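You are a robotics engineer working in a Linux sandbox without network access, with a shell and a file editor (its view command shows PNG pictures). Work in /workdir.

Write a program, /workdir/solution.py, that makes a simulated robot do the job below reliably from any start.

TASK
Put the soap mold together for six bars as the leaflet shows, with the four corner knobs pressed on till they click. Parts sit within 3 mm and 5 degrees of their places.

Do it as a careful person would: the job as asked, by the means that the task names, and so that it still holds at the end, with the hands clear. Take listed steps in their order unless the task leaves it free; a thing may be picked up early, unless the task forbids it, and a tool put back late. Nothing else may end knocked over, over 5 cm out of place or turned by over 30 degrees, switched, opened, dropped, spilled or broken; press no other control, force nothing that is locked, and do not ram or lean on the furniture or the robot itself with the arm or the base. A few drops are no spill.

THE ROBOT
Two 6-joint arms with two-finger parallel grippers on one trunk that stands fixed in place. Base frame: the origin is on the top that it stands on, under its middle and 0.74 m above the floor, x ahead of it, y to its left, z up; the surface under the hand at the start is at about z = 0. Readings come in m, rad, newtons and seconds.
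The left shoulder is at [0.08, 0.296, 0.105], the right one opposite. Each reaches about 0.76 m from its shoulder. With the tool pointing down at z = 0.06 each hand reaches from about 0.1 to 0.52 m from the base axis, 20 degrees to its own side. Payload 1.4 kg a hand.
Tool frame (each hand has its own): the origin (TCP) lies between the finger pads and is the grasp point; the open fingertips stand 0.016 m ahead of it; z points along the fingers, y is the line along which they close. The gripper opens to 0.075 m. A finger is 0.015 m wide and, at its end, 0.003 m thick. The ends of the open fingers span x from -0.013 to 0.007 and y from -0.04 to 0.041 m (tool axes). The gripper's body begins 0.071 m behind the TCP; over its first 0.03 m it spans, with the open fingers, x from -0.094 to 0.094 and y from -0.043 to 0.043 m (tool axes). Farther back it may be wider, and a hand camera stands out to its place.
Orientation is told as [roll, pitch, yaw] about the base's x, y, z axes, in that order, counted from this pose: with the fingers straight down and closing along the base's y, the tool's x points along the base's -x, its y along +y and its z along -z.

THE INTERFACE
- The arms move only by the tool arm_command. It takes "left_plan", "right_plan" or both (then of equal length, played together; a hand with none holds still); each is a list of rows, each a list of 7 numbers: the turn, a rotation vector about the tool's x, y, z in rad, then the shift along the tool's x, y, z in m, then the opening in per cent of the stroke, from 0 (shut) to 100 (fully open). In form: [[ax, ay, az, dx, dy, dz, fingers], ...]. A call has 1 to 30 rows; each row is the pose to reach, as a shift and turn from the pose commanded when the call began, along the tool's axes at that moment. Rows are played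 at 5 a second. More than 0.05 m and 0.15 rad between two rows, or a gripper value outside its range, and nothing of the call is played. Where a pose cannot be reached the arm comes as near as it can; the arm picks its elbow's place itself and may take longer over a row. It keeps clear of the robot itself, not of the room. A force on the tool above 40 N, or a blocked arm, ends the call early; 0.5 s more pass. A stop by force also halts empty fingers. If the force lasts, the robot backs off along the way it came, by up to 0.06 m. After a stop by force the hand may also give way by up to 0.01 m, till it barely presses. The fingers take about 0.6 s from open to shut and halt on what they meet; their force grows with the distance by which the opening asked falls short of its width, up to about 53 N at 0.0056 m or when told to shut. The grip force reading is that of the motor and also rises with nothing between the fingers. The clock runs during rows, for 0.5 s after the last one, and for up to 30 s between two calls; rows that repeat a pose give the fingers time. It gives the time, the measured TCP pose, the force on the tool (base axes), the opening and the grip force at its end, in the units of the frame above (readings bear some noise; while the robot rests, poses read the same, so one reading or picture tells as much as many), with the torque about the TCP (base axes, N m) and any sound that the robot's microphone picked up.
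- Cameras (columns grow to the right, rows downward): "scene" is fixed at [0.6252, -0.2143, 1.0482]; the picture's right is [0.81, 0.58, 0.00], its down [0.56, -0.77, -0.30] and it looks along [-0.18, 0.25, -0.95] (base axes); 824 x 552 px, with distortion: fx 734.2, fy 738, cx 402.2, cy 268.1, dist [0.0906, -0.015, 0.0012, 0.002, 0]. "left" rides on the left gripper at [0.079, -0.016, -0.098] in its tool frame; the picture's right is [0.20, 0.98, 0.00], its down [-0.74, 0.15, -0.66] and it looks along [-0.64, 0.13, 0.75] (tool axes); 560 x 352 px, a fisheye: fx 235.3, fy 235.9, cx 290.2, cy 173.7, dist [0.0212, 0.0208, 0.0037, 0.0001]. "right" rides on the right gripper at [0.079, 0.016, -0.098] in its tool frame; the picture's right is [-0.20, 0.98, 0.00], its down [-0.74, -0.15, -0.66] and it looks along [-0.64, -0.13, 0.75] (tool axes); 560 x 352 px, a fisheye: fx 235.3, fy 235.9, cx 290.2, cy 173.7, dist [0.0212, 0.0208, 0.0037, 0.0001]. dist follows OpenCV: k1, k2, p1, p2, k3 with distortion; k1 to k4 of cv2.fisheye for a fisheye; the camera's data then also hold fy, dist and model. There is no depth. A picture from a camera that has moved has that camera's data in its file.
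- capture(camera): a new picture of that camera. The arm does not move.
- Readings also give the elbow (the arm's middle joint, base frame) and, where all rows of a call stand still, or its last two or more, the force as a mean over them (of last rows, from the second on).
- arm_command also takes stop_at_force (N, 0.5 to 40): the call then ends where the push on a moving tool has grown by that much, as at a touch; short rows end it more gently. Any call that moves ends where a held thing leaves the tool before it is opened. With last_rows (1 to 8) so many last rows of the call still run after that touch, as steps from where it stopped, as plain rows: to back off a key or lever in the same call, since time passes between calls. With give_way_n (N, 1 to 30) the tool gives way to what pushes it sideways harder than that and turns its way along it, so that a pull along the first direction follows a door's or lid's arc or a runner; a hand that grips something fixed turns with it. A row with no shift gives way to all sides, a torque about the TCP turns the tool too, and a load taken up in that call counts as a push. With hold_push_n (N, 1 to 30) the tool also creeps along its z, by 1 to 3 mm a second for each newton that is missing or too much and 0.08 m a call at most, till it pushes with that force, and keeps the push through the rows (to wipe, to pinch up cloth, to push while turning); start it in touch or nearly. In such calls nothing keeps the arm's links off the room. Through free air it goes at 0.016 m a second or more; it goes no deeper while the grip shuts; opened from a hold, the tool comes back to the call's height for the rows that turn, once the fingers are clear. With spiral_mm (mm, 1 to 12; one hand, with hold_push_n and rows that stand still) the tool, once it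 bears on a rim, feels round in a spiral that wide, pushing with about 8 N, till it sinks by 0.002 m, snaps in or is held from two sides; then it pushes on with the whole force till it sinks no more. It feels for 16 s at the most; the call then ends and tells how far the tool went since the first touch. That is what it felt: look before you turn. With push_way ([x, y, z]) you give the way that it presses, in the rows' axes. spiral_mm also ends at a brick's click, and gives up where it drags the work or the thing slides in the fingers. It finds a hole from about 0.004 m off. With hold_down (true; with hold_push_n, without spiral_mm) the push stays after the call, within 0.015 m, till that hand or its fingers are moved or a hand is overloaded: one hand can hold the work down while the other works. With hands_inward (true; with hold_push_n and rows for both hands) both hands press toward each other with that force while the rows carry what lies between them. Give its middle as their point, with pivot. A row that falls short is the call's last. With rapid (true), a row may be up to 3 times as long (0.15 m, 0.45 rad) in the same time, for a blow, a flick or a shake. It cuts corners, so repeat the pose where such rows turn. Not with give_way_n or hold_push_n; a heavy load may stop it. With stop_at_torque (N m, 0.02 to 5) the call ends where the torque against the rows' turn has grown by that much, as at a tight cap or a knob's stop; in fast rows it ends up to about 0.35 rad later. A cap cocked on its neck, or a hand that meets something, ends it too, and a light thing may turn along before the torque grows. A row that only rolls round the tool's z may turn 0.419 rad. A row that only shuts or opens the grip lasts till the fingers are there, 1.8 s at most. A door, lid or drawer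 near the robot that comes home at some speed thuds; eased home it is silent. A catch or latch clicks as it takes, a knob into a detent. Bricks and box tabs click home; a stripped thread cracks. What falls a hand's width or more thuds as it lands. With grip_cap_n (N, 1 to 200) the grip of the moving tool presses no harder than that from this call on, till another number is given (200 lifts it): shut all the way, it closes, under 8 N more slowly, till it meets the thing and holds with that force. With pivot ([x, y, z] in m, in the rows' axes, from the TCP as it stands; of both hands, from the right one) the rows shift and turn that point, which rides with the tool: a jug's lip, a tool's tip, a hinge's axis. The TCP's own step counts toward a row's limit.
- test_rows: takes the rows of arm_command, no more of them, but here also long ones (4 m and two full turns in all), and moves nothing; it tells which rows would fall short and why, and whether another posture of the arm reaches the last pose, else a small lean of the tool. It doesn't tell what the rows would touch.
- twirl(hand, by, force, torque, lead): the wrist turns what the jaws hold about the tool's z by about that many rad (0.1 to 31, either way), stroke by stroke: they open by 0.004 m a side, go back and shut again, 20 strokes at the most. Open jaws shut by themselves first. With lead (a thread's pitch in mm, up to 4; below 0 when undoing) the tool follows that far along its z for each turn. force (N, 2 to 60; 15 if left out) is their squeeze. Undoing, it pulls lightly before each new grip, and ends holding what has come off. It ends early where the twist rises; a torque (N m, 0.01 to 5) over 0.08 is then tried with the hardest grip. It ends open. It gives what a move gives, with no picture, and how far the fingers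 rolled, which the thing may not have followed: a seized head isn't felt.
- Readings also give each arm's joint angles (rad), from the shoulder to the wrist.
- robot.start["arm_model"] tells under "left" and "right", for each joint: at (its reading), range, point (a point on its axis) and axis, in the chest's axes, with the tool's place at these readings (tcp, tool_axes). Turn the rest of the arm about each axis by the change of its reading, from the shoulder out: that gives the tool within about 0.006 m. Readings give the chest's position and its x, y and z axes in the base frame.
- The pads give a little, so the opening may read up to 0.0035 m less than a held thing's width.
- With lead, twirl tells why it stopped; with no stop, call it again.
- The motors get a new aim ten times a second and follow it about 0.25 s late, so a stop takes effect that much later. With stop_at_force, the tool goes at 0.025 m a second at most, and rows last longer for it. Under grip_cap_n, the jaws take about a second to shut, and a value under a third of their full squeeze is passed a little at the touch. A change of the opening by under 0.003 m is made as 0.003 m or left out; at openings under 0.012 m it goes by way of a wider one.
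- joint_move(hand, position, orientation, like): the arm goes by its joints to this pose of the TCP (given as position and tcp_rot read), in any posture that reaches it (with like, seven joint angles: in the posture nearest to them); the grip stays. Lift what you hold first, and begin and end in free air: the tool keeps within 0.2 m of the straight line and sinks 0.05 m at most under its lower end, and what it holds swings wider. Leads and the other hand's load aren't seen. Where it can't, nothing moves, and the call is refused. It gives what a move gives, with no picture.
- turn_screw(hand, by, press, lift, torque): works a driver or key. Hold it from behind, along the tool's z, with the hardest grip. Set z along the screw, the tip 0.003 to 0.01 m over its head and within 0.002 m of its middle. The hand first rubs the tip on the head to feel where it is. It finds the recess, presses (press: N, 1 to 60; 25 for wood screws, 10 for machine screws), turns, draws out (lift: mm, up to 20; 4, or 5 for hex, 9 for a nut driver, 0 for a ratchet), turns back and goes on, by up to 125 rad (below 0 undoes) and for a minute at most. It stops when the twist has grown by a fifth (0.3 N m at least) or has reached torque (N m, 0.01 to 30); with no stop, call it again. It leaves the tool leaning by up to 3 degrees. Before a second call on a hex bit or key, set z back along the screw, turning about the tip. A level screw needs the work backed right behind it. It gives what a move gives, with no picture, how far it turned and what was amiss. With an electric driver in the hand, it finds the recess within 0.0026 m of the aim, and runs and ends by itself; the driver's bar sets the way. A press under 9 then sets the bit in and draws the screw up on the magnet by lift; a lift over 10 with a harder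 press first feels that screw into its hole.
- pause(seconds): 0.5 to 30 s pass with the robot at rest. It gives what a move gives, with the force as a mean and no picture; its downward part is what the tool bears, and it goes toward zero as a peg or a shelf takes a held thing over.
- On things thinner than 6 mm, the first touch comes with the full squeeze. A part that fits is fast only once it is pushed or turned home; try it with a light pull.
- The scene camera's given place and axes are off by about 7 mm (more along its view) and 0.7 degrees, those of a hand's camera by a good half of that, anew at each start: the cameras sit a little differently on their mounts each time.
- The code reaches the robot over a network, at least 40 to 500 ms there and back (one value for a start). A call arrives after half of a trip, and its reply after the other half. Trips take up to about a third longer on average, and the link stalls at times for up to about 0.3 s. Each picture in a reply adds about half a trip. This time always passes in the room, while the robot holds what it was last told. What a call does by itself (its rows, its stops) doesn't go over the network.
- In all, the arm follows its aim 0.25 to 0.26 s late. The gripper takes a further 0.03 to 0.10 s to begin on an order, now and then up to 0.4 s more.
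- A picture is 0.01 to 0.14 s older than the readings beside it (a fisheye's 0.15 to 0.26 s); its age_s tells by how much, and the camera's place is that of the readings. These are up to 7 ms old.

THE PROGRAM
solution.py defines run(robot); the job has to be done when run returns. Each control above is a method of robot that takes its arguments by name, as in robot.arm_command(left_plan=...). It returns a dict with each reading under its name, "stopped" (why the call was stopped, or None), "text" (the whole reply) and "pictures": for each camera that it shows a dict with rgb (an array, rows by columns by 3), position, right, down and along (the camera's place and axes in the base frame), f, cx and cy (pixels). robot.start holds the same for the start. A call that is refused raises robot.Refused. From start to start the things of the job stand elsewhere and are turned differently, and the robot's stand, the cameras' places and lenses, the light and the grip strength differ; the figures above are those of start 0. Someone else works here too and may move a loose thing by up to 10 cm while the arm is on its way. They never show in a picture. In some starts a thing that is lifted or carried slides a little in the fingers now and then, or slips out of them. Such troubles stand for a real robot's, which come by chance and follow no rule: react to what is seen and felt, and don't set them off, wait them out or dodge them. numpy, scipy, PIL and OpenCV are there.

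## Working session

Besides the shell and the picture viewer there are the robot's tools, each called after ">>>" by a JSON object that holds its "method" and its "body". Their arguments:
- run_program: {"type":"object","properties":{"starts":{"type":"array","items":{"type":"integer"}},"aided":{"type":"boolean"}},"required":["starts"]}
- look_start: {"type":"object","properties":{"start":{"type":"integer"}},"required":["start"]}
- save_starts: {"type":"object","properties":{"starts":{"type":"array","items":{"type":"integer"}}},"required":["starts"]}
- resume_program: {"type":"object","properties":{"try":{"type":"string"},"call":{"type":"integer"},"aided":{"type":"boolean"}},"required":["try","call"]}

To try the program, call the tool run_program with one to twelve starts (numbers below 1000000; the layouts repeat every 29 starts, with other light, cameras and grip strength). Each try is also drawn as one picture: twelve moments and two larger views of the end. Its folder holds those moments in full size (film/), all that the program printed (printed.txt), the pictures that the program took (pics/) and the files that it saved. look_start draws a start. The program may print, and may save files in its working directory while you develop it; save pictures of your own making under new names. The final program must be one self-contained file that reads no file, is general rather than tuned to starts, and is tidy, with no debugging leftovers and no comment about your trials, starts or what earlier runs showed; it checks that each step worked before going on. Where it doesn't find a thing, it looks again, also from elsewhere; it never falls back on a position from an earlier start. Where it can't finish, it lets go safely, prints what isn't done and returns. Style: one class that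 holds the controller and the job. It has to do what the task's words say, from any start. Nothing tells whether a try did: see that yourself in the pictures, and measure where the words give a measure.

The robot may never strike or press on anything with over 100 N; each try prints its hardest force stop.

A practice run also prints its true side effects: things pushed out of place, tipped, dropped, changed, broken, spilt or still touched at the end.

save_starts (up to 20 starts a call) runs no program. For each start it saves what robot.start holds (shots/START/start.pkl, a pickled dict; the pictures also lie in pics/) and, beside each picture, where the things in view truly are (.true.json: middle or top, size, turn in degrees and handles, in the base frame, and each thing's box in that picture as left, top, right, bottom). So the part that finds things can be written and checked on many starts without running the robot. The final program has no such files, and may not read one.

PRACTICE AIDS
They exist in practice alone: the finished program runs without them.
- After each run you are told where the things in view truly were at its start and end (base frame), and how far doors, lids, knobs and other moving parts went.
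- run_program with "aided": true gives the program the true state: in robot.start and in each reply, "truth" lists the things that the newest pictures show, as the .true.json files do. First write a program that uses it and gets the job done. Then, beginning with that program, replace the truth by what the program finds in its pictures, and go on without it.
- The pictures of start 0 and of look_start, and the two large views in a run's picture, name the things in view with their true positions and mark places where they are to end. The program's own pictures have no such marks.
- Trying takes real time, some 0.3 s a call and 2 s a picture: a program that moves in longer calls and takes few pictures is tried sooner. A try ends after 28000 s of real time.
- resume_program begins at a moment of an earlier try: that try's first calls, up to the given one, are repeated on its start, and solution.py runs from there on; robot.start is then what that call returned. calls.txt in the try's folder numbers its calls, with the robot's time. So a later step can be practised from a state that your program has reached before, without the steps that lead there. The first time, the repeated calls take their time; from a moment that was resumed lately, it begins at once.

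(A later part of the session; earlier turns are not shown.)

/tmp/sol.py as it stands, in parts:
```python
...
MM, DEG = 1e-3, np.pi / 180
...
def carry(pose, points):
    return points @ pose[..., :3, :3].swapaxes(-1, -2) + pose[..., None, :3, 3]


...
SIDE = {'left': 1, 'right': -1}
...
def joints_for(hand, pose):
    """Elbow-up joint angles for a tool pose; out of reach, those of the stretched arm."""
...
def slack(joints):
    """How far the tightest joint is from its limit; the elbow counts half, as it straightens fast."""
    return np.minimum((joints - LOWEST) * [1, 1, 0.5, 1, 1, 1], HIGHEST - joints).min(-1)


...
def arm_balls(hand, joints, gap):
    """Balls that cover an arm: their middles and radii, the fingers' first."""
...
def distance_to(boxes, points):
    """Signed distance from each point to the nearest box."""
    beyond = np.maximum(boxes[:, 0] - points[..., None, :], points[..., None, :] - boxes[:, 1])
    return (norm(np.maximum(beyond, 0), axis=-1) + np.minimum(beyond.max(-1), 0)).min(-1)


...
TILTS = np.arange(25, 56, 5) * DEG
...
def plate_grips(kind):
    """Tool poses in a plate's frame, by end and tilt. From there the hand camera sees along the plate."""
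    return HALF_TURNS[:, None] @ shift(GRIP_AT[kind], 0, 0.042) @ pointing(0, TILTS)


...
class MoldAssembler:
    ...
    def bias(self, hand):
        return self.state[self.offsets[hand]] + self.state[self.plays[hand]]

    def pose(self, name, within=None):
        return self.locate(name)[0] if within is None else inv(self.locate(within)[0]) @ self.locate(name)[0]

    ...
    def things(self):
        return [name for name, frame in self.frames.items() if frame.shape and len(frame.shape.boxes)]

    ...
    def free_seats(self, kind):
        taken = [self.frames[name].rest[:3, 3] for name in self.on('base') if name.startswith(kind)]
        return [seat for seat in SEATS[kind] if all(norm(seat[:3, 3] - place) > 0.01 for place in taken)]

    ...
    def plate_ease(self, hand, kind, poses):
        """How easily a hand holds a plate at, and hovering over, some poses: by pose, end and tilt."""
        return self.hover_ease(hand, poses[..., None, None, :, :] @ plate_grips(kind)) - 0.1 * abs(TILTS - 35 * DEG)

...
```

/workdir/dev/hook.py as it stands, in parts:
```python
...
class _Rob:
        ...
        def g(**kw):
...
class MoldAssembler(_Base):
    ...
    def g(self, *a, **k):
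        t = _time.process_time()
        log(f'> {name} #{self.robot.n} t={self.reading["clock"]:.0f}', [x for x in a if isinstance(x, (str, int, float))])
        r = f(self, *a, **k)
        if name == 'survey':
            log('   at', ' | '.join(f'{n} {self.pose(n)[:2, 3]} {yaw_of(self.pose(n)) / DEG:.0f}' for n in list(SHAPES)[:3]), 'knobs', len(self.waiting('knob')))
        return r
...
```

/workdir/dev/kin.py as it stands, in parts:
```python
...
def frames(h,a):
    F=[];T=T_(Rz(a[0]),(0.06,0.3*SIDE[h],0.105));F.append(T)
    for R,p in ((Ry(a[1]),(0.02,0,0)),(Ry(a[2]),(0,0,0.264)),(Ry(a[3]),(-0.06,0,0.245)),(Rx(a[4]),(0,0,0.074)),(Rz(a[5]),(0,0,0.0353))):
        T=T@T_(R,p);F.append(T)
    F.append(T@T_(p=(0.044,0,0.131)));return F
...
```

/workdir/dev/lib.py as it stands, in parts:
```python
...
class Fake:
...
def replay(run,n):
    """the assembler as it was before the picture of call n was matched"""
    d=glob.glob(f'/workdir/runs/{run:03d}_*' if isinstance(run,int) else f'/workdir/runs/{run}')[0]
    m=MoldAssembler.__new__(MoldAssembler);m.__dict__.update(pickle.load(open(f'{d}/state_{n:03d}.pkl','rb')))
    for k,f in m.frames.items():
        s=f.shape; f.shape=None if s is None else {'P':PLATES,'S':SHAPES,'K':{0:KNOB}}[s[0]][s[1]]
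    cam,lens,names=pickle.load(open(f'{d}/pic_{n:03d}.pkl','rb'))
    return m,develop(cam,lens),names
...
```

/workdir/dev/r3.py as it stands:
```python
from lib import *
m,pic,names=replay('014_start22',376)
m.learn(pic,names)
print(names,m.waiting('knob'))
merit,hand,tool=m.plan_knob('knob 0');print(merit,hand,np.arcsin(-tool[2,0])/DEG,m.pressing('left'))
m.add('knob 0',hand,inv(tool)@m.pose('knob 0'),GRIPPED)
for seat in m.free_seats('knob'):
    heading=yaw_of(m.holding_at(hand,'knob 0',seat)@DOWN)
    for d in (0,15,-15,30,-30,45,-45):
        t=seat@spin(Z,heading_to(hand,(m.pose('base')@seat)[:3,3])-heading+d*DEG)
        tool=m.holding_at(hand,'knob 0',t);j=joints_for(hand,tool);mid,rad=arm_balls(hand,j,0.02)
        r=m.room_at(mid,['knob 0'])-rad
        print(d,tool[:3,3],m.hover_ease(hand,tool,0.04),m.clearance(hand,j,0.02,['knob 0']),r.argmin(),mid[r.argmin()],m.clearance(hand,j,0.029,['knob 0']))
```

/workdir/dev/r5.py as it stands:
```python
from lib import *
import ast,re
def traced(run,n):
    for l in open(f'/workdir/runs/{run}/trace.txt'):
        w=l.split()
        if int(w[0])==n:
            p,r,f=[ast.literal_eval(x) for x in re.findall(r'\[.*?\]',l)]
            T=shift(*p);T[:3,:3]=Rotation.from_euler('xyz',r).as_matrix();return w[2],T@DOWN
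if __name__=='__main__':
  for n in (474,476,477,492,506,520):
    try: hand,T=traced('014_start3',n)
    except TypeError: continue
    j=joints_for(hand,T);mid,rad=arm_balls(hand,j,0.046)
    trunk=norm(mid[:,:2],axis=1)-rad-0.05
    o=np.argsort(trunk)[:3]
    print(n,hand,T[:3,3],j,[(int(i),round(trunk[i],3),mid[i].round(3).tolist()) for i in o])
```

>>> {"method": "resume_program", "body": {"try": "014_start0", "call": 22, "aided": true}}

```text
start 0: the program crashed; ended at 146 s after 49 calls; force stops 1, the hardest at 40 N; side effects: none; picture: runs/015_start0/film.png
truly, at the start (base frame, m): soap mold base middle [0.538, -0.007, 0.042], turned -95.0 degrees; long mold wall middle [0.779, 0.03, 0.035], turned 2.0 degrees; short mold wall middle [0.157, 0.139, 0.035], turned 86.0 degrees; cross divider middle [0.26, 0.131, 0.045], turned 86.0 degrees; long mold wall middle [0.776, 0.1, 0.035], turned 2.0 degrees; short mold wall middle [0.208, 0.135, 0.035], turned 86.0 degrees; cross divider middle [0.312, 0.127, 0.045], turned 86.0 degrees; long divider middle [0.773, 0.17, 0.035], turned 2.0 degrees; corner knob middle [0.145, -0.006, 0.019], turned 118.0 degrees; corner knob middle [0.2, 0.025, 0.019], turned -4.0 degrees; corner knob middle [0.117, 0.109, 0.019], turned 144.0 degrees; corner knob middle [0.352, 0.142, 0.015], turned 154.0 degrees; soap mold leaflet middle [0.491, 0.348, 0.133], turned 0.0 degrees; parts board middle [0.225, 0.089, 0.012], turned -4.0 degrees; parts board middle [0.776, 0.095, 0.012], turned 2.0 degrees
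truly, at the end (base frame, m): soap mold base middle [0.417, -0.173, 0.042], turned -46.0 degrees; long mold wall middle [0.773, 0.036, 0.035], turned 6.0 degrees; short mold wall middle [0.157, 0.139, 0.035], turned 86.0 degrees; cross divider middle [0.26, 0.131, 0.045], turned 86.0 degrees; long mold wall middle [0.766, 0.106, 0.035], turned 6.0 degrees; short mold wall middle [0.208, 0.135, 0.035], turned 86.0 degrees; cross divider middle [0.312, 0.127, 0.045], turned 86.0 degrees; long divider middle [0.759, 0.175, 0.035], turned 6.0 degrees; corner knob middle [0.145, -0.006, 0.019], turned 118.0 degrees; corner knob middle [0.2, 0.025, 0.019], turned -4.0 degrees; corner knob middle [0.117, 0.109, 0.019], turned 144.0 degrees; corner knob middle [0.352, 0.142, 0.015], turned 154.0 degrees; parts board middle [0.767, 0.101, 0.012], turned 6.0 degrees; soap mold leaflet middle [0.491, 0.348, 0.133], turned 0.0 degrees; teal washcloth middle [0.98, 0.055, 0.023], its own corners [[0.989, 0.05, 0.003], [1.002, 0.163, 0.005], [1.033, 0.104, 0.036], [1.007, -0.074, 0.003]], 26% lying open; parts board middle [0.225, 0.089, 0.012], turned -4.0 degrees
Traceback (most recent call last):
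  File "solution.py", line 1798, in run
    m.follow(hand, pushing(shift(-0.02 * k) @ T, [0, 0, -F])[None], 0.008, 3)
    ~~~~~~~~^^^^^^^^^^^^^^^^^^^^^^^^^^^^^^^^^^^^^^^^^^^^^^^^^^^^^^^^^^^^^^^^^
  File "solution.py", line 1034, in follow
    self.send(hand, np.array(rows + rows[-1:] * rest))
    ~~~~~~~~~^^^^^^^^^^^^^^^^^^^^^^^^^^^^^^^^^^^^^^^^^
  File "solution.py", line 1011, in send
    raise RuntimeError(f"the {hand} arm was stopped: {self.reading['stopped'] or 'the robot is in its way'}")
RuntimeError: the left arm was stopped: stopped in row 4 (left hand): the force on the tool passed its limit at 40 N (the readings are from after the stop); the commanded pose is now the measured one
```

```bash
cd /workdir && cut -c1-260 runs/015_start0/log.txt | sed 's/parts board//g' | head -50; cut -c1-140 runs/015_start0/trace.txt | tail -30
```

```text
> survey #22 t=55 []
  #23 t=55 scene: base=0.85/419
  #23 t=55 scene: long_board=0.86/350 long_wall_0=0.94/117 long_wall_1=0.93/118 long_divider_2=0.94/135
  #23 t=55 scene: short_board=0.87/311 short_wall_0=0.94/65 short_wall_1=0.93/65 cross_divider_2=0.89/74 cross_divider_3=0.92/74
  #23 t=55 scene: leaflet=0.92/196
   at base [ 0.419 -0.165] 134 | long board [0.78  0.102] 2 | short board [0.227 0.098] -5 knobs 4
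F 8 tilt 42 clear 0.008040386670653538
  #26 t=66 left camera: long_board=0.63/341 long_wall_0=0.92/83 long_wall_1=0.78/74 long_divider_2=0.76/112
  #28 t=68 left camera: long_board=0.71/335 long_wall_0=0.97/58 long_wall_1=0.79/56 long_divider_2=0.78/100
before [('', [0.776, 0.095, 0.012], 2.0, 0), ('', [0.225, 0.089, 0.012], -4.0, 0)]
pressed [-0.001  0.002 -0.003] [0.1, -0.6, 7.6] 
1 [-0.012  0.002 -0.005] [3.3, 0.2, 6.7] [('', [0.775, 0.095, 0.012], 2.0, 0), ('', [0.225, 0.089, 0.012], -4.0, 0)]
2 [-0.036  0.004 -0.014] [4.1, 0.3, 4.8] [('', [0.772, 0.096, 0.012], 3.0, 0), ('', [0.225, 0.089, 0.012], -4.0, 0)]
3 [-0.055  0.005 -0.014] [5.5, -0.2, 3.0] [('', [0.772, 0.096, 0.012], 3.0, 0), ('', [0.225, 0.089, 0.012], -4.0, 0)]
4 [-0.076  0.006 -0.015] [4.4, 0.7, 3.7] [('', [0.772, 0.096, 0.012], 3.0, 0), ('', [0.225, 0.089, 0.012], -4.0, 0)]
> survey #40 t=84 []
  #42 t=92 scene: base=0.85/420
  #42 t=92 scene: long_board=0.86/350 long_wall_0=0.93/117 long_wall_1=0.93/118 long_divider_2=0.94/135
  #42 t=92 scene: short_board=0.86/310 short_wall_0=0.94/65 short_wall_1=0.93/65 cross_divider_2=0.91/74 cross_divider_3=0.92/74
  #42 t=92 scene: leaflet=0.93/196
   at base [ 0.422 -0.168] 133 | long board [0.781 0.099] 2 | short board [0.231 0.097] -5 knobs 4
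after [('long mold wall', [0.776, 0.031, 0.035], 3.0, 0), ('long mold wall', [0.772, 0.101, 0.035], 3.0, 0), ('long divider', [0.768, 0.171, 0.035], 3.0, 0)] [('', [0.225, 0.089, 0.012], -4.0, 0)]
F 14 tilt 42 clear 0.007752031272011723
  #45 t=101 left camera: long_board=0.67/347 long_wall_0=0.95/73 long_wall_1=0.75/82 long_divider_2=0.76/118
  #47 t=103 left camera: long_board=0.71/332 long_wall_0=0.97/56 long_wall_1=0.75/58 long_divider_2=0.78/100
before [('', [0.772, 0.096, 0.012], 3.0, 0), ('', [0.225, 0.089, 0.012], -4.0, 0)]
pressed [-0.004  0.002 -0.006] [1.3, 0.3, 12.7] 
1 [-0.009  0.001 -0.008] [4.7, 0.3, 10.5] [('', [0.772, 0.096, 0.012], 3.0, 0), ('', [0.225, 0.089, 0.012], -4.0, 0)]
2 [-0.039  0.003 -0.017] [4.6, -1.0, 9.0] [('', [0.766, 0.1, 0.012], 6.0, 0), ('', [0.225, 0.089, 0.012], -4.0, 0)]
3 [-0.049  0.003 -0.017] [8.0, -0.5, 7.3] [('', [0.766, 0.1, 0.012], 6.0, 0), ('', [0.225, 0.089, 0.012], -4.0, 0)]
4 [-0.07   0.004 -0.017] [7.8, -0.6, 7.1] [('', [0.766, 0.1, 0.012], 6.0, 0), ('', [0.225, 0.089, 0.012], -4.0, 0)]
> survey #59 t=120 []
  #61 t=126 scene: base=0.85/419
  #61 t=126 scene: long_board=0.85/349 long_wall_0=0.92/116 long_wall_1=0.93/117 long_divider_2=0.93/132
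  #61 t=126 scene: short_board=0.86/310 short_wall_0=0.94/65 short_wall_1=0.93/65 cross_divider_2=0.90/74 cross_divider_3=0.92/74
  #61 t=126 scene: leaflet=0.94/197
   at base [ 0.423 -0.168] 133 | long board [0.775 0.104] 5 | short board [0.231 0.097] -5 knobs 4
after [('long mold wall', [0.772, 0.036, 0.035], 6.0, 0), ('long mold wall', [0.766, 0.105, 0.035], 6.0, 0), ('long divider', [0.759, 0.175, 0.035], 6.0, 0)] [('', [0.225, 0.089, 0.012], -4.0, 0)]
F 20 tilt 42 clear 0.007747987663310757
  #64 t=134 left camera: long_board=0.64/345 long_wall_0=0.94/71 long_wall_1=0.80/88 long_divider_2=0.74/108
  #66 t=136 left camera: long_board=0.71/333 long_wall_0=0.97/59 long_wall_1=0.81/78 long_divider_2=0.78/102
before [('', [0.766, 0.1, 0.012], 6.0, 0), ('', [0.225, 0.089, 0.012], -4.0, 0)]
pressed [-0.007  0.001 -0.008] [-1.3, 0.6, 18.5] 
1 [-0.01   0.001 -0.01 ] [4.9, -1.3, 16.5] [('', [0.766, 0.101, 0.012], 6.0, 0), ('', [0.225, 0.089, 0.012], -4.0, 0)]
   #71 arm_command stopped in row 4 (left hand): the force on the tool passed its limit at 40 N (the readings are from after the stop); the commanded pose is now the measured one []
25 66.0 left [0.6676, 0.1362, 0.0493] [-0.003, -0.74, 0.033] [-2.7, 0.4, -0.7] 0.075
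27 68.0 left [0.6692, 0.1311, 0.0314] [-0.019, -0.717, 0.078] [-0.1, 0.1, -0.2] 0.075
29 70.1 left [0.6682, 0.1301, 0.025] [-0.014, -0.708, 0.078] [2.2, -0.3, 2.1] 0.075
30 72.9 left [0.6668, 0.13, 0.0218] [-0.014, -0.702, 0.079] [0.1, -0.6, 7.6] 0.0749
31 74.7 left [0.657, 0.1311, 0.0193] [-0.014, -0.733, 0.082] [3.3, 0.2, 6.7] 0.075
33 76.6 left [0.6345, 0.133, 0.0098] [-0.011, -0.71, 0.085] [4.1, 0.3, 4.8] 0.075
35 78.5 left [0.6153, 0.1343, 0.01] [-0.011, -0.712, 0.084] [5.5, -0.2, 3.0] 0.075
37 80.4 left [0.595, 0.136, 0.0098] [-0.01, -0.708, 0.093] [4.4, 0.7, 3.7] 0.075
39 82.7 left [0.5965, 0.1357, 0.0115] [-0.012, -0.719, 0.099] [-2.3, 1.4, -0.3] 0.075
40 84.3 left [0.5945, 0.1368, 0.0416] [0.003, -0.695, 0.089] [-0.3, 0.6, -1.6] 0.075
41 91.6 left [0.2518, 0.2604, 0.3592] [0.0, -0.935, -0.204] [-0.6, -0.7, -0.7] 0.075
43 99.7 left [0.6555, 0.1335, 0.0528] [-0.016, -0.716, 0.098] [-4.2, 1.3, 0.0] 0.075
44 101.0 left [0.6639, 0.1299, 0.0459] [-0.014, -0.717, 0.096] [-2.7, 1.0, -0.4] 0.075
46 102.9 left [0.6624, 0.1304, 0.0291] [-0.006, -0.701, 0.091] [3.8, -1.1, 0.1] 0.075
48 104.6 left [0.6662, 0.1296, 0.0329] [-0.019, -0.717, 0.1] [10.0, -3.4, 1.0] 0.075
49 107.4 left [0.6602, 0.1298, 0.0188] [-0.005, -0.681, 0.087] [1.3, 0.3, 12.7] 0.0749
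50 109.2 left [0.657, 0.1293, 0.0169] [-0.01, -0.74, 0.087] [4.7, 0.3, 10.5] 0.0749
52 111.1 left [0.6281, 0.1308, 0.0083] [-0.005, -0.696, 0.099] [4.6, -1.0, 9.0] 0.0748
54 113.0 left [0.6186, 0.1312, 0.0079] [-0.009, -0.722, 0.089] [8.0, -0.5, 7.3] 0.0749
56 115.0 left [0.5984, 0.1325, 0.008] [-0.007, -0.723, 0.091] [7.8, -0.6, 7.1] 0.075
58 118.5 left [0.6022, 0.1322, 0.0111] [-0.014, -0.745, 0.099] [-1.0, 0.8, -0.5] 0.075
59 120.1 left [0.6015, 0.1319, 0.0483] [-0.016, -0.747, 0.099] [2.5, -1.5, -0.7] 0.075
60 125.5 left [0.2523, 0.261, 0.3607] [0.0, -0.942, -0.206] [1.0, -0.7, -0.4] 0.075
62 133.5 left [0.655, 0.1272, 0.0466] [-0.014, -0.717, 0.131] [-13.6, 3.5, -2.0] 0.075
63 134.5 left [0.6552, 0.1271, 0.0473] [-0.014, -0.717, 0.131] [-3.5, 1.9, -0.8] 0.075
65 136.3 left [0.6583, 0.1306, 0.0309] [-0.008, -0.707, 0.14] [-12.9, 4.6, -1.5] 0.075
67 138.2 left [0.6592, 0.1305, 0.0222] [-0.01, -0.709, 0.139] [1.0, 0.1, 0.9] 0.075
68 142.4 left [0.6517, 0.1311, 0.0144] [0.003, -0.67, 0.122] [-1.3, 0.6, 18.5] 0.0749
69 144.2 left [0.65, 0.1299, 0.0132] [-0.004, -0.735, 0.125] [4.9, -1.3, 16.5] 0.0748
71 145.7 left [0.6383, 0.1312, 0.016] [-0.015, -0.758, 0.149] [1.6, -0.9, -0.9] 0.075
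```

```bash
cd /workdir && export OMP_NUM_THREADS=1 OPENBLAS_NUM_THREADS=1; grep -E "^>|!!|pull \[|tow plan|push \[| end |   at |#[0-9]+ arm" runs/014_start27/log.txt | cut -c1-160 | head -40; ls runs/014_start27/state* | tail -3; ls runs/014_start22/state_37*; sed -i 's/376/377/' dev/r3.py; cd dev; python3 r3.py
```

```text
> survey #6 t=11 []
   at base [0.49  0.019] 69 | long board [0.751 0.109] 3 | short board [0.209 0.094] 1 knobs 4
> tow_base #7 t=11 []
> reach_for #7 t=11 ['right', 'base', 0.05, 0.05]
   tow plan [ 0.437 -0.155] 120 from [0.489 0.018] 69
> survey #20 t=58 []
   at base [ 0.424 -0.139] 124 | long board [0.751 0.108] 3 | short board [0.204 0.091] -2 knobs 4
> pull_board #23 t=66 ['left']
> reach_for #23 t=66 ['left', 'long divider 2', 0.04, 0.035]
   pull [-0.13  -0.008  0.   ] from [0.754 0.106] 3
> survey #37 t=101 []
   at base [ 0.426 -0.14 ] 124 | long board [0.634 0.084] 4 | short board [0.207 0.091] -2 knobs 4
> pull_board #39 t=105 ['left']
> reach_for #39 t=105 ['left', 'long wall 1', 0.04, 0.035]
   pull [-0.03  -0.002  0.   ] from [0.635 0.084] 4
> survey #52 t=136 []
   at base [ 0.426 -0.14 ] 124 | long board [0.614 0.074] 5 | short board [0.207 0.091] -2 knobs 4
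> pull_board #54 t=142 ['left']
> reach_for #54 t=142 ['left', 'long wall 1', 0.04, 0.035]
!! mishap the long wall 1 is not where it was expected
> withdraw #58 t=151 []
> survey #61 t=157 []
   at base [ 0.426 -0.14 ] 124 | long board [0.614 0.074] 5 | short board [0.207 0.091] -2 knobs 4
> pull_board #64 t=168 ['left']
> reach_for #64 t=168 ['left', 'long wall 1', 0.04, 0.035]
   pull [-0.02 -0.    0.  ] from [0.613 0.079] 5
> survey #78 t=203 []
   at base [ 0.426 -0.139] 124 | long board [0.602 0.07 ] 3 | short board [0.208 0.091] -2 knobs 4
> fit_plate #80 t=208 ['long wall']
> reach_for #80 t=208 ['left', 'long wall 1', 0.034]
> insert #90 t=227 ['left', 'long wall 1']
   end long wall 1 [ 0.1 -0.2 -0.1  0.   0.2  0.6]
> survey #112 t=262 []
   at base [ 0.427 -0.138] 123 | long board [0.605 0.07 ] 2 | short board [0.211 0.095] -2 knobs 4
> fit_plate #114 t=268 ['long wall']
!! mishap no hand reaches both a long wall and its place
> withdraw #115 t=268 []
> survey #115 t=268 []
   at base [ 0.427 -0.138] 123 | long board [0.605 0.07 ] 2 | short board [0.211 0.095] -2 knobs 4
> fit_plate #116 t=268 ['long wall']
runs/014_start27/state_118.pkl
runs/014_start27/state_120.pkl
runs/014_start27/state_122.pkl
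runs/014_start22/state_371.pkl
runs/014_start22/state_373.pkl
runs/014_start22/state_375.pkl
runs/014_start22/state_377.pkl
['knob 0'] ['knob 0']
0.24874412653741423 left 14.999999999999998 [0.224 0.25  0.224 0.198 0.171 0.145]
0 [0.22  0.248 0.094] 0.34928023563641974 -0.0020569140244517184 22 [0.116 0.265 0.17 ] -0.0020569140244517184
15 [0.22  0.247 0.094] 0.3409128368720451 0.0031578527823961132 0 [0.221 0.236 0.082] 0.005458630979987588
-15 [0.221 0.248 0.094] 0.3415455932729763 -0.001980737010968188 22 [0.124 0.291 0.17 ] -0.001980737010968188
30 [0.22  0.247 0.094] 0.31692230393068876 0.003830004405158221 0 [0.224 0.236 0.082] 0.005439470588478577
-30 [0.221 0.248 0.094] 0.3181532293675795 0.003266141437129307 9 [0.23  0.255 0.082] 0.0054881427317179585
45 [0.221 0.247 0.094] 0.2787699161349917 0.003908021928430563 9 [0.217 0.257 0.082] 0.005434432178910476
-45 [0.221 0.249 0.094] 0.2805239319037207 0.003908021928430528 9 [0.232 0.253 0.082] 0.0052346748045111365
```

```bash
cd /workdir && export OMP_NUM_THREADS=1 OPENBLAS_NUM_THREADS=1; cat > dev/r2.py <<'EOF'
from r5 import *
m,pic,names=replay('014_start27',118)
print([ (n,m.frames[n].parent) for n in m.things()])
part='long wall 0';g=plate_grips('long wall')
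for hand in SIDE:
  for e in range(2):
    for t in range(len(TILTS)):
        T=m.pose(part)@g[e,t]
        ease=m.plate_ease(hand,'long wall',m.pose(part))[e,t]
        if ease<-0.05: continue
        mid,rad=arm_balls(hand,joints_for(hand,T),0.02)
        worst=min(((distance_to(m.frames[n].shape.boxes,carry(inv(m.pose(n)),mid))-rad).min(),n,(distance_to(m.frames[n].shape.boxes,carry(inv(m.pose(n)),mid))-rad).argmin()) for n in m.things() if n!=part)
        print(hand,e,TILTS[t]/DEG,round(ease,2),worst,m.plate_ease(hand,'long wall',m.pose('base')@m.free_seats('long wall')[0])[:,t])
EOF
cd dev; python3 r2.py
```

```text
[('base', None), ('long board', None), ('long wall 0', 'long board'), ('long wall 1', 'base'), ('long divider 2', 'long board'), ('short board', None), ('short wall 0', 'short board'), ('short wall 1', 'short board'), ('cross divider 2', 'short board'), ('cross divider 3', 'short board'), ('leaflet', None), ('knob 0', None), ('knob 1', None), ('knob 2', None), ('knob 3', None)]
left 0 25.0 -0.05 (np.float64(0.006528727530398376), 'base', np.int64(22)) [-0.984 -0.047]
left 0 29.999999999999996 -0.04 (np.float64(-0.00196797479553441), 'base', np.int64(22)) [-0.987  0.123]
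left 0 35.0 -0.03 (np.float64(-0.006470893382087452), 'base', np.int64(22)) [-0.989  0.297]
left 0 40.0 -0.04 (np.float64(-0.015037203468924596), 'base', np.int64(22)) [-1.01   0.396]
left 0 45.0 0.18 (np.float64(-0.017928139850130732), 'base', np.int64(22)) [-1.031  0.475]
left 0 50.0 0.3 (np.float64(-0.018510694186640066), 'base', np.int64(22)) [-1.053  0.542]
left 0 55.0 0.38 (np.float64(-0.018248412535610638), 'base', np.int64(22)) [-1.075  0.601]
right 0 25.0 -0.03 (np.float64(0.010973330076364057), 'base', np.int64(22)) [-0.407 -0.214]
right 0 29.999999999999996 -0.02 (np.float64(0.011742189424650544), 'long board', np.int64(9)) [-0.433 -0.22 ]
right 0 35.0 -0.02 (np.float64(0.013090215324326852), 'long board', np.int64(0)) [-0.464 -0.235]
right 0 40.0 -0.01 (np.float64(0.010021957509496575), 'base', np.int64(22)) [-0.519 -0.278]
right 0 45.0 0.24 (np.float64(0.009432986705808048), 'base', np.int64(22)) [-0.58 -0.34]
right 0 50.0 0.34 (np.float64(0.00937109310180613), 'base', np.int64(22)) [-0.649 -0.438]
right 0 55.0 0.42 (np.float64(0.005434790346723908), 'base', np.int64(22)) [-0.726 -0.494]
```

View /workdir/runs/014_start27/fail_scene.jpg

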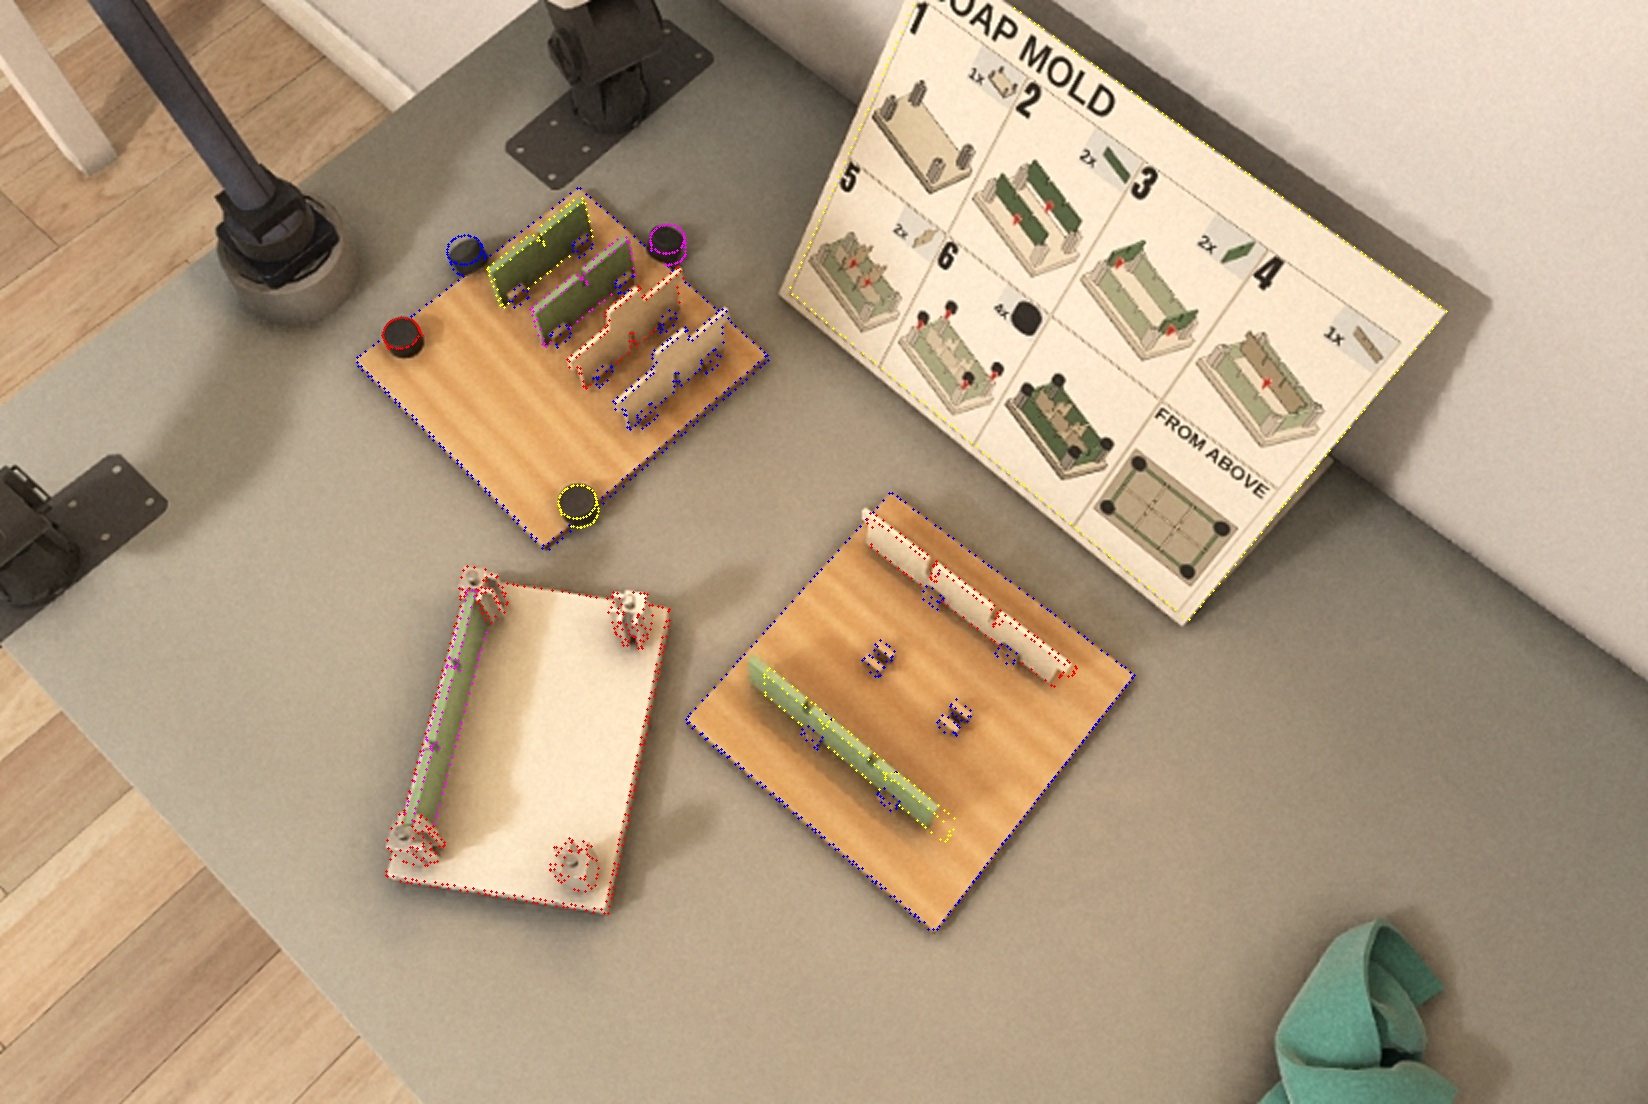

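```bash
cd /workdir && grep -n -A22 "> push_board" runs/014_start4/log.txt | cut -c1-330 | head -44; awk '$1>=268 && $1<=290' runs/014_start4/trace.txt | cut -c1-130
```

```text
214:> push_board #270 t=534 []
215-   push [0.155 0.013 0.   ] -0.07 left [10.017 40.034]
216-  #273 t=545 left camera: long_board=0.78/352
217-> survey #278 t=556 []
218-   #279 arm_command stopped in row 30 (left hand): the arm was blocked; the commanded pose is now the measured one []
219-!! mishap the left arm was stopped: stopped in row 30 (left hand): the arm was blocked; the commanded pose is now the measured one
220-    ~~~~~~~~~~~^^^^^^^^^^^^^^^^^^^^^^^^^^^^^^^^^^^^^^^^^^^^^^^^^^^^^^^^^^^^^^    ~~~~~~~~~^^^^^^^^^^^^^^^^^^^^^^^^^^^^^^^^^^^^^^^^^
221-> withdraw #281 t=565 []
222-> survey #284 t=569 []
223-   #286 arm_command None ['left hand out of reach, approached as far as the arm can: row 1 (row 1: joint 3, 4 at its end (1 is at the shoulder); short by 0.018 m and 0.0 rad)']
224-  #287 t=570 scene: base=0.88/346 long_wall_0=0.91/99 long_wall_1=0.87/100 long_divider_2=0.88/100 short_wall_0=0.89/61 short_wall_1=0.82/62 cross_divider_2=0.95/76 cross_divider_3=0.97/75
225-  #287 t=570 scene: long_board=0.79/405
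226-  #287 t=570 scene: short_board=0.79/441
227-  #287 t=570 scene: leaflet=0.92/146
228-   at base [ 0.401 -0.176] 132 | long board [0.782 0.082] -1 | short board [0.213 0.093] -6 knobs 4
229-> fit_knob #287 t=570 []
230-> inspect #287 t=570 ['knob 3']
231-   #288 arm_command None ["left hand out of reach, approached as far as the arm can: row 1 (row 1: the arm can't take that pose from this posture; short by 0.024 m and 0.0 rad)"]
232-  #291 t=583 right camera: base=0.84/216 long_wall_1=0.86/44 short_wall_0=0.94/39 long_board=0.75/45 short_board=0.74/297
233-     rests 0/8:28 88/15:8 88/15:12 88/15:4 88/15:0 88/15:2 88/15:4 32/15:12
234-  #291 t=583 right camera: knob_3=0.79/132
235-     face 1.05 79.578384 [-0.54 -0.23  0.81]
236-   knob plan knob 3 0.24 right [0.345 0.073 0.009] [0.004 0.002 1.   ]
269 533.5 right [0.2573, -0.298, 0.3586] [-0.004, -0.944, 0.012] [0.4, -1.1, -1.4] 0.0201
271 543.1 left [0.4822, 0.1308, 0.0826] [-0.035, -0.18, 0.182] [-10.9, 3.6, -3.5] 0.075
272 544.9 left [0.4885, 0.0715, 0.0646] [-0.033, -0.178, 0.07] [-2.6, 1.7, -0.9] 0.075
274 547.3 left [0.4835, 0.0712, 0.0266] [-0.019, -0.158, 0.058] [-2.3, 2.7, -0.9] 0.075
275 548.5 left [0.485, 0.0686, 0.0192] [-0.021, -0.174, 0.053] [1.6, -0.1, -1.0] 0.075
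276 552.7 left [0.6469, 0.0772, 0.0213] [-0.043, -0.665, 0.031] [-1.5, -0.2, 1.5] 0.075
277 554.5 left [0.6359, 0.0771, 0.0216] [-0.019, -0.646, 0.028] [1.2, 0.8, -1.9] 0.075
278 556.3 left [0.6188, 0.082, 0.0685] [-0.009, -0.641, 0.019] [0.8, -0.6, -0.7] 0.075
279 564.6 left [0.4878, 0.1879, 0.3797] [-0.051, -0.962, -0.116] [-0.1, -0.6, -0.3] 0.075
282 566.1 left [0.4877, 0.1879, 0.3798] [-0.051, -0.962, -0.116] [-0.7, 0.4, -0.4] 0.075
283 567.5 left [0.4877, 0.1879, 0.3798] [-0.051, -0.962, -0.116] [0.6, -0.5, -0.6] 0.075
284 568.6 left [0.4877, 0.1879, 0.3798] [-0.051, -0.962, -0.116] [0.0, -0.5, -0.6] 0.075
286 570.5 left [0.489, 0.1877, 0.3787] [-0.049, -0.957, -0.117] [-0.4, -0.1, -1.1] 0.075
288 573.8 left [0.4948, 0.1856, 0.377] [-0.049, -0.957, -0.117] [0.2, -0.4, -0.6] 0.075
289 582.4 right [0.3447, 0.0583, 0.0753] [-0.021, -0.23, 0.525] [3.2, 3.3, 1.6] 0.046
290 583.2 right [0.3448, 0.0581, 0.0751] [-0.021, -0.23, 0.525] [-0.9, -0.7, 0.6] 0.046
```

```bash
cd /workdir && export OMP_NUM_THREADS=1 OPENBLAS_NUM_THREADS=1; cat > dev/r2.py <<'EOF'
from r5 import *
for n in (273,287,291):
    m,pic,names=replay('014_start4',n)
    print(n,m.reading['left_joint angles'],m.joints['left'],m.reading['left_elbow'], m.bias('left'))
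for n in (271,272,275,276,277,278,279):
    h,T=traced('014_start4',n);j=joints_for(h,T);print(n,j,slack(j))
r=Fake(0);print(r.start['arm_model']['left'])
EOF
cd dev; python3 r2.py | cut -c1-1500
```

```text
273 [0.466, 0.949, 0.0, 0.66, 1.361, 1.634, 0.527] [-0.466  0.952  0.657  1.363 -0.062 -0.527] [0.27, 0.194, 0.2591] [ 0.014  0.014 -0.011  0.006 -0.011  0.057]
287 [0.278, 0.597, 0.0, 0.068, 1.52, 1.655, 0.093] [-0.278  0.43   0.411  1.345 -0.082 -0.093] [0.2221, 0.254, 0.3232] [ 0.016  0.012 -0.011  0.005 -0.009  0.055]
291 [0.279, 0.541, 0.0, 0.208, 1.438, 1.655, 0.093] [-0.279  0.525  0.24   1.423 -0.083 -0.094] [0.2101, 0.2571, 0.331] [ 0.016  0.012 -0.01   0.005 -0.01   0.055]
271 [-0.355  0.75   0.946  1.272 -0.061 -0.528] 0.2628264174982138
272 [-0.466  0.952  0.657  1.363 -0.062 -0.527] 0.17228786292311526
275 [-0.477  0.923  0.891  1.167 -0.069 -0.523] 0.2955401026260831
276 [-0.397  1.309  0.24   0.958 -0.219 -0.341] -0.02991449606991345
277 [-0.409  1.196  0.456  0.884 -0.24  -0.356] 0.07811817842273272
278 [-0.415  1.093  0.466  0.984 -0.246 -0.355] 0.08306320281511051
279 [-0.278  0.408  0.449  1.324 -0.082 -0.093] 0.07439242812473543
{'at': [0.20804, 0.45221, 0.0, 1.2322, 1.48458, 1.56626, 0.20857], 'range': [[-2.58309, 3.01942], [-1.53589, 2.05949], [0.0, 0.0], [0.03491, 3.05433], [-1.53589, 1.53589], [0.03491, 3.10669], [-2.05949, 2.05949]], 'point': [[0.06, 0.3, -0.0409], [0.0796, 0.2958, 0.0], [0.0796, 0.2958, 0.0], [0.1924, 0.272, 0.2375], [0.4372, 0.2203, 0.2693], [0.4739, 0.2126, 0.1943], [0.4343, 0.2208, 0.1601]], 'axis': [[0.0, 0.0, -1.0], [0.2066, 0.9784, 0.0], [0.0, 0.0, 0.0], [0.2066, 0.9784, 0.0], [0.2066, 0.9784, 0.0], [0.9781, -0.2065, -0.0274], [0.0278, -0.0012, 0.9996]], 'slides': [False, False, False, False, False, False, False], 'tcp':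 [0.3867, 0.2209, 0.0304], 'tool_axes': [[-0.9996, -0.0006, 0.0278], [-0.0005, 1.0, 0.0012], [-0.0278, 0.0012, -0.9996]]}
```

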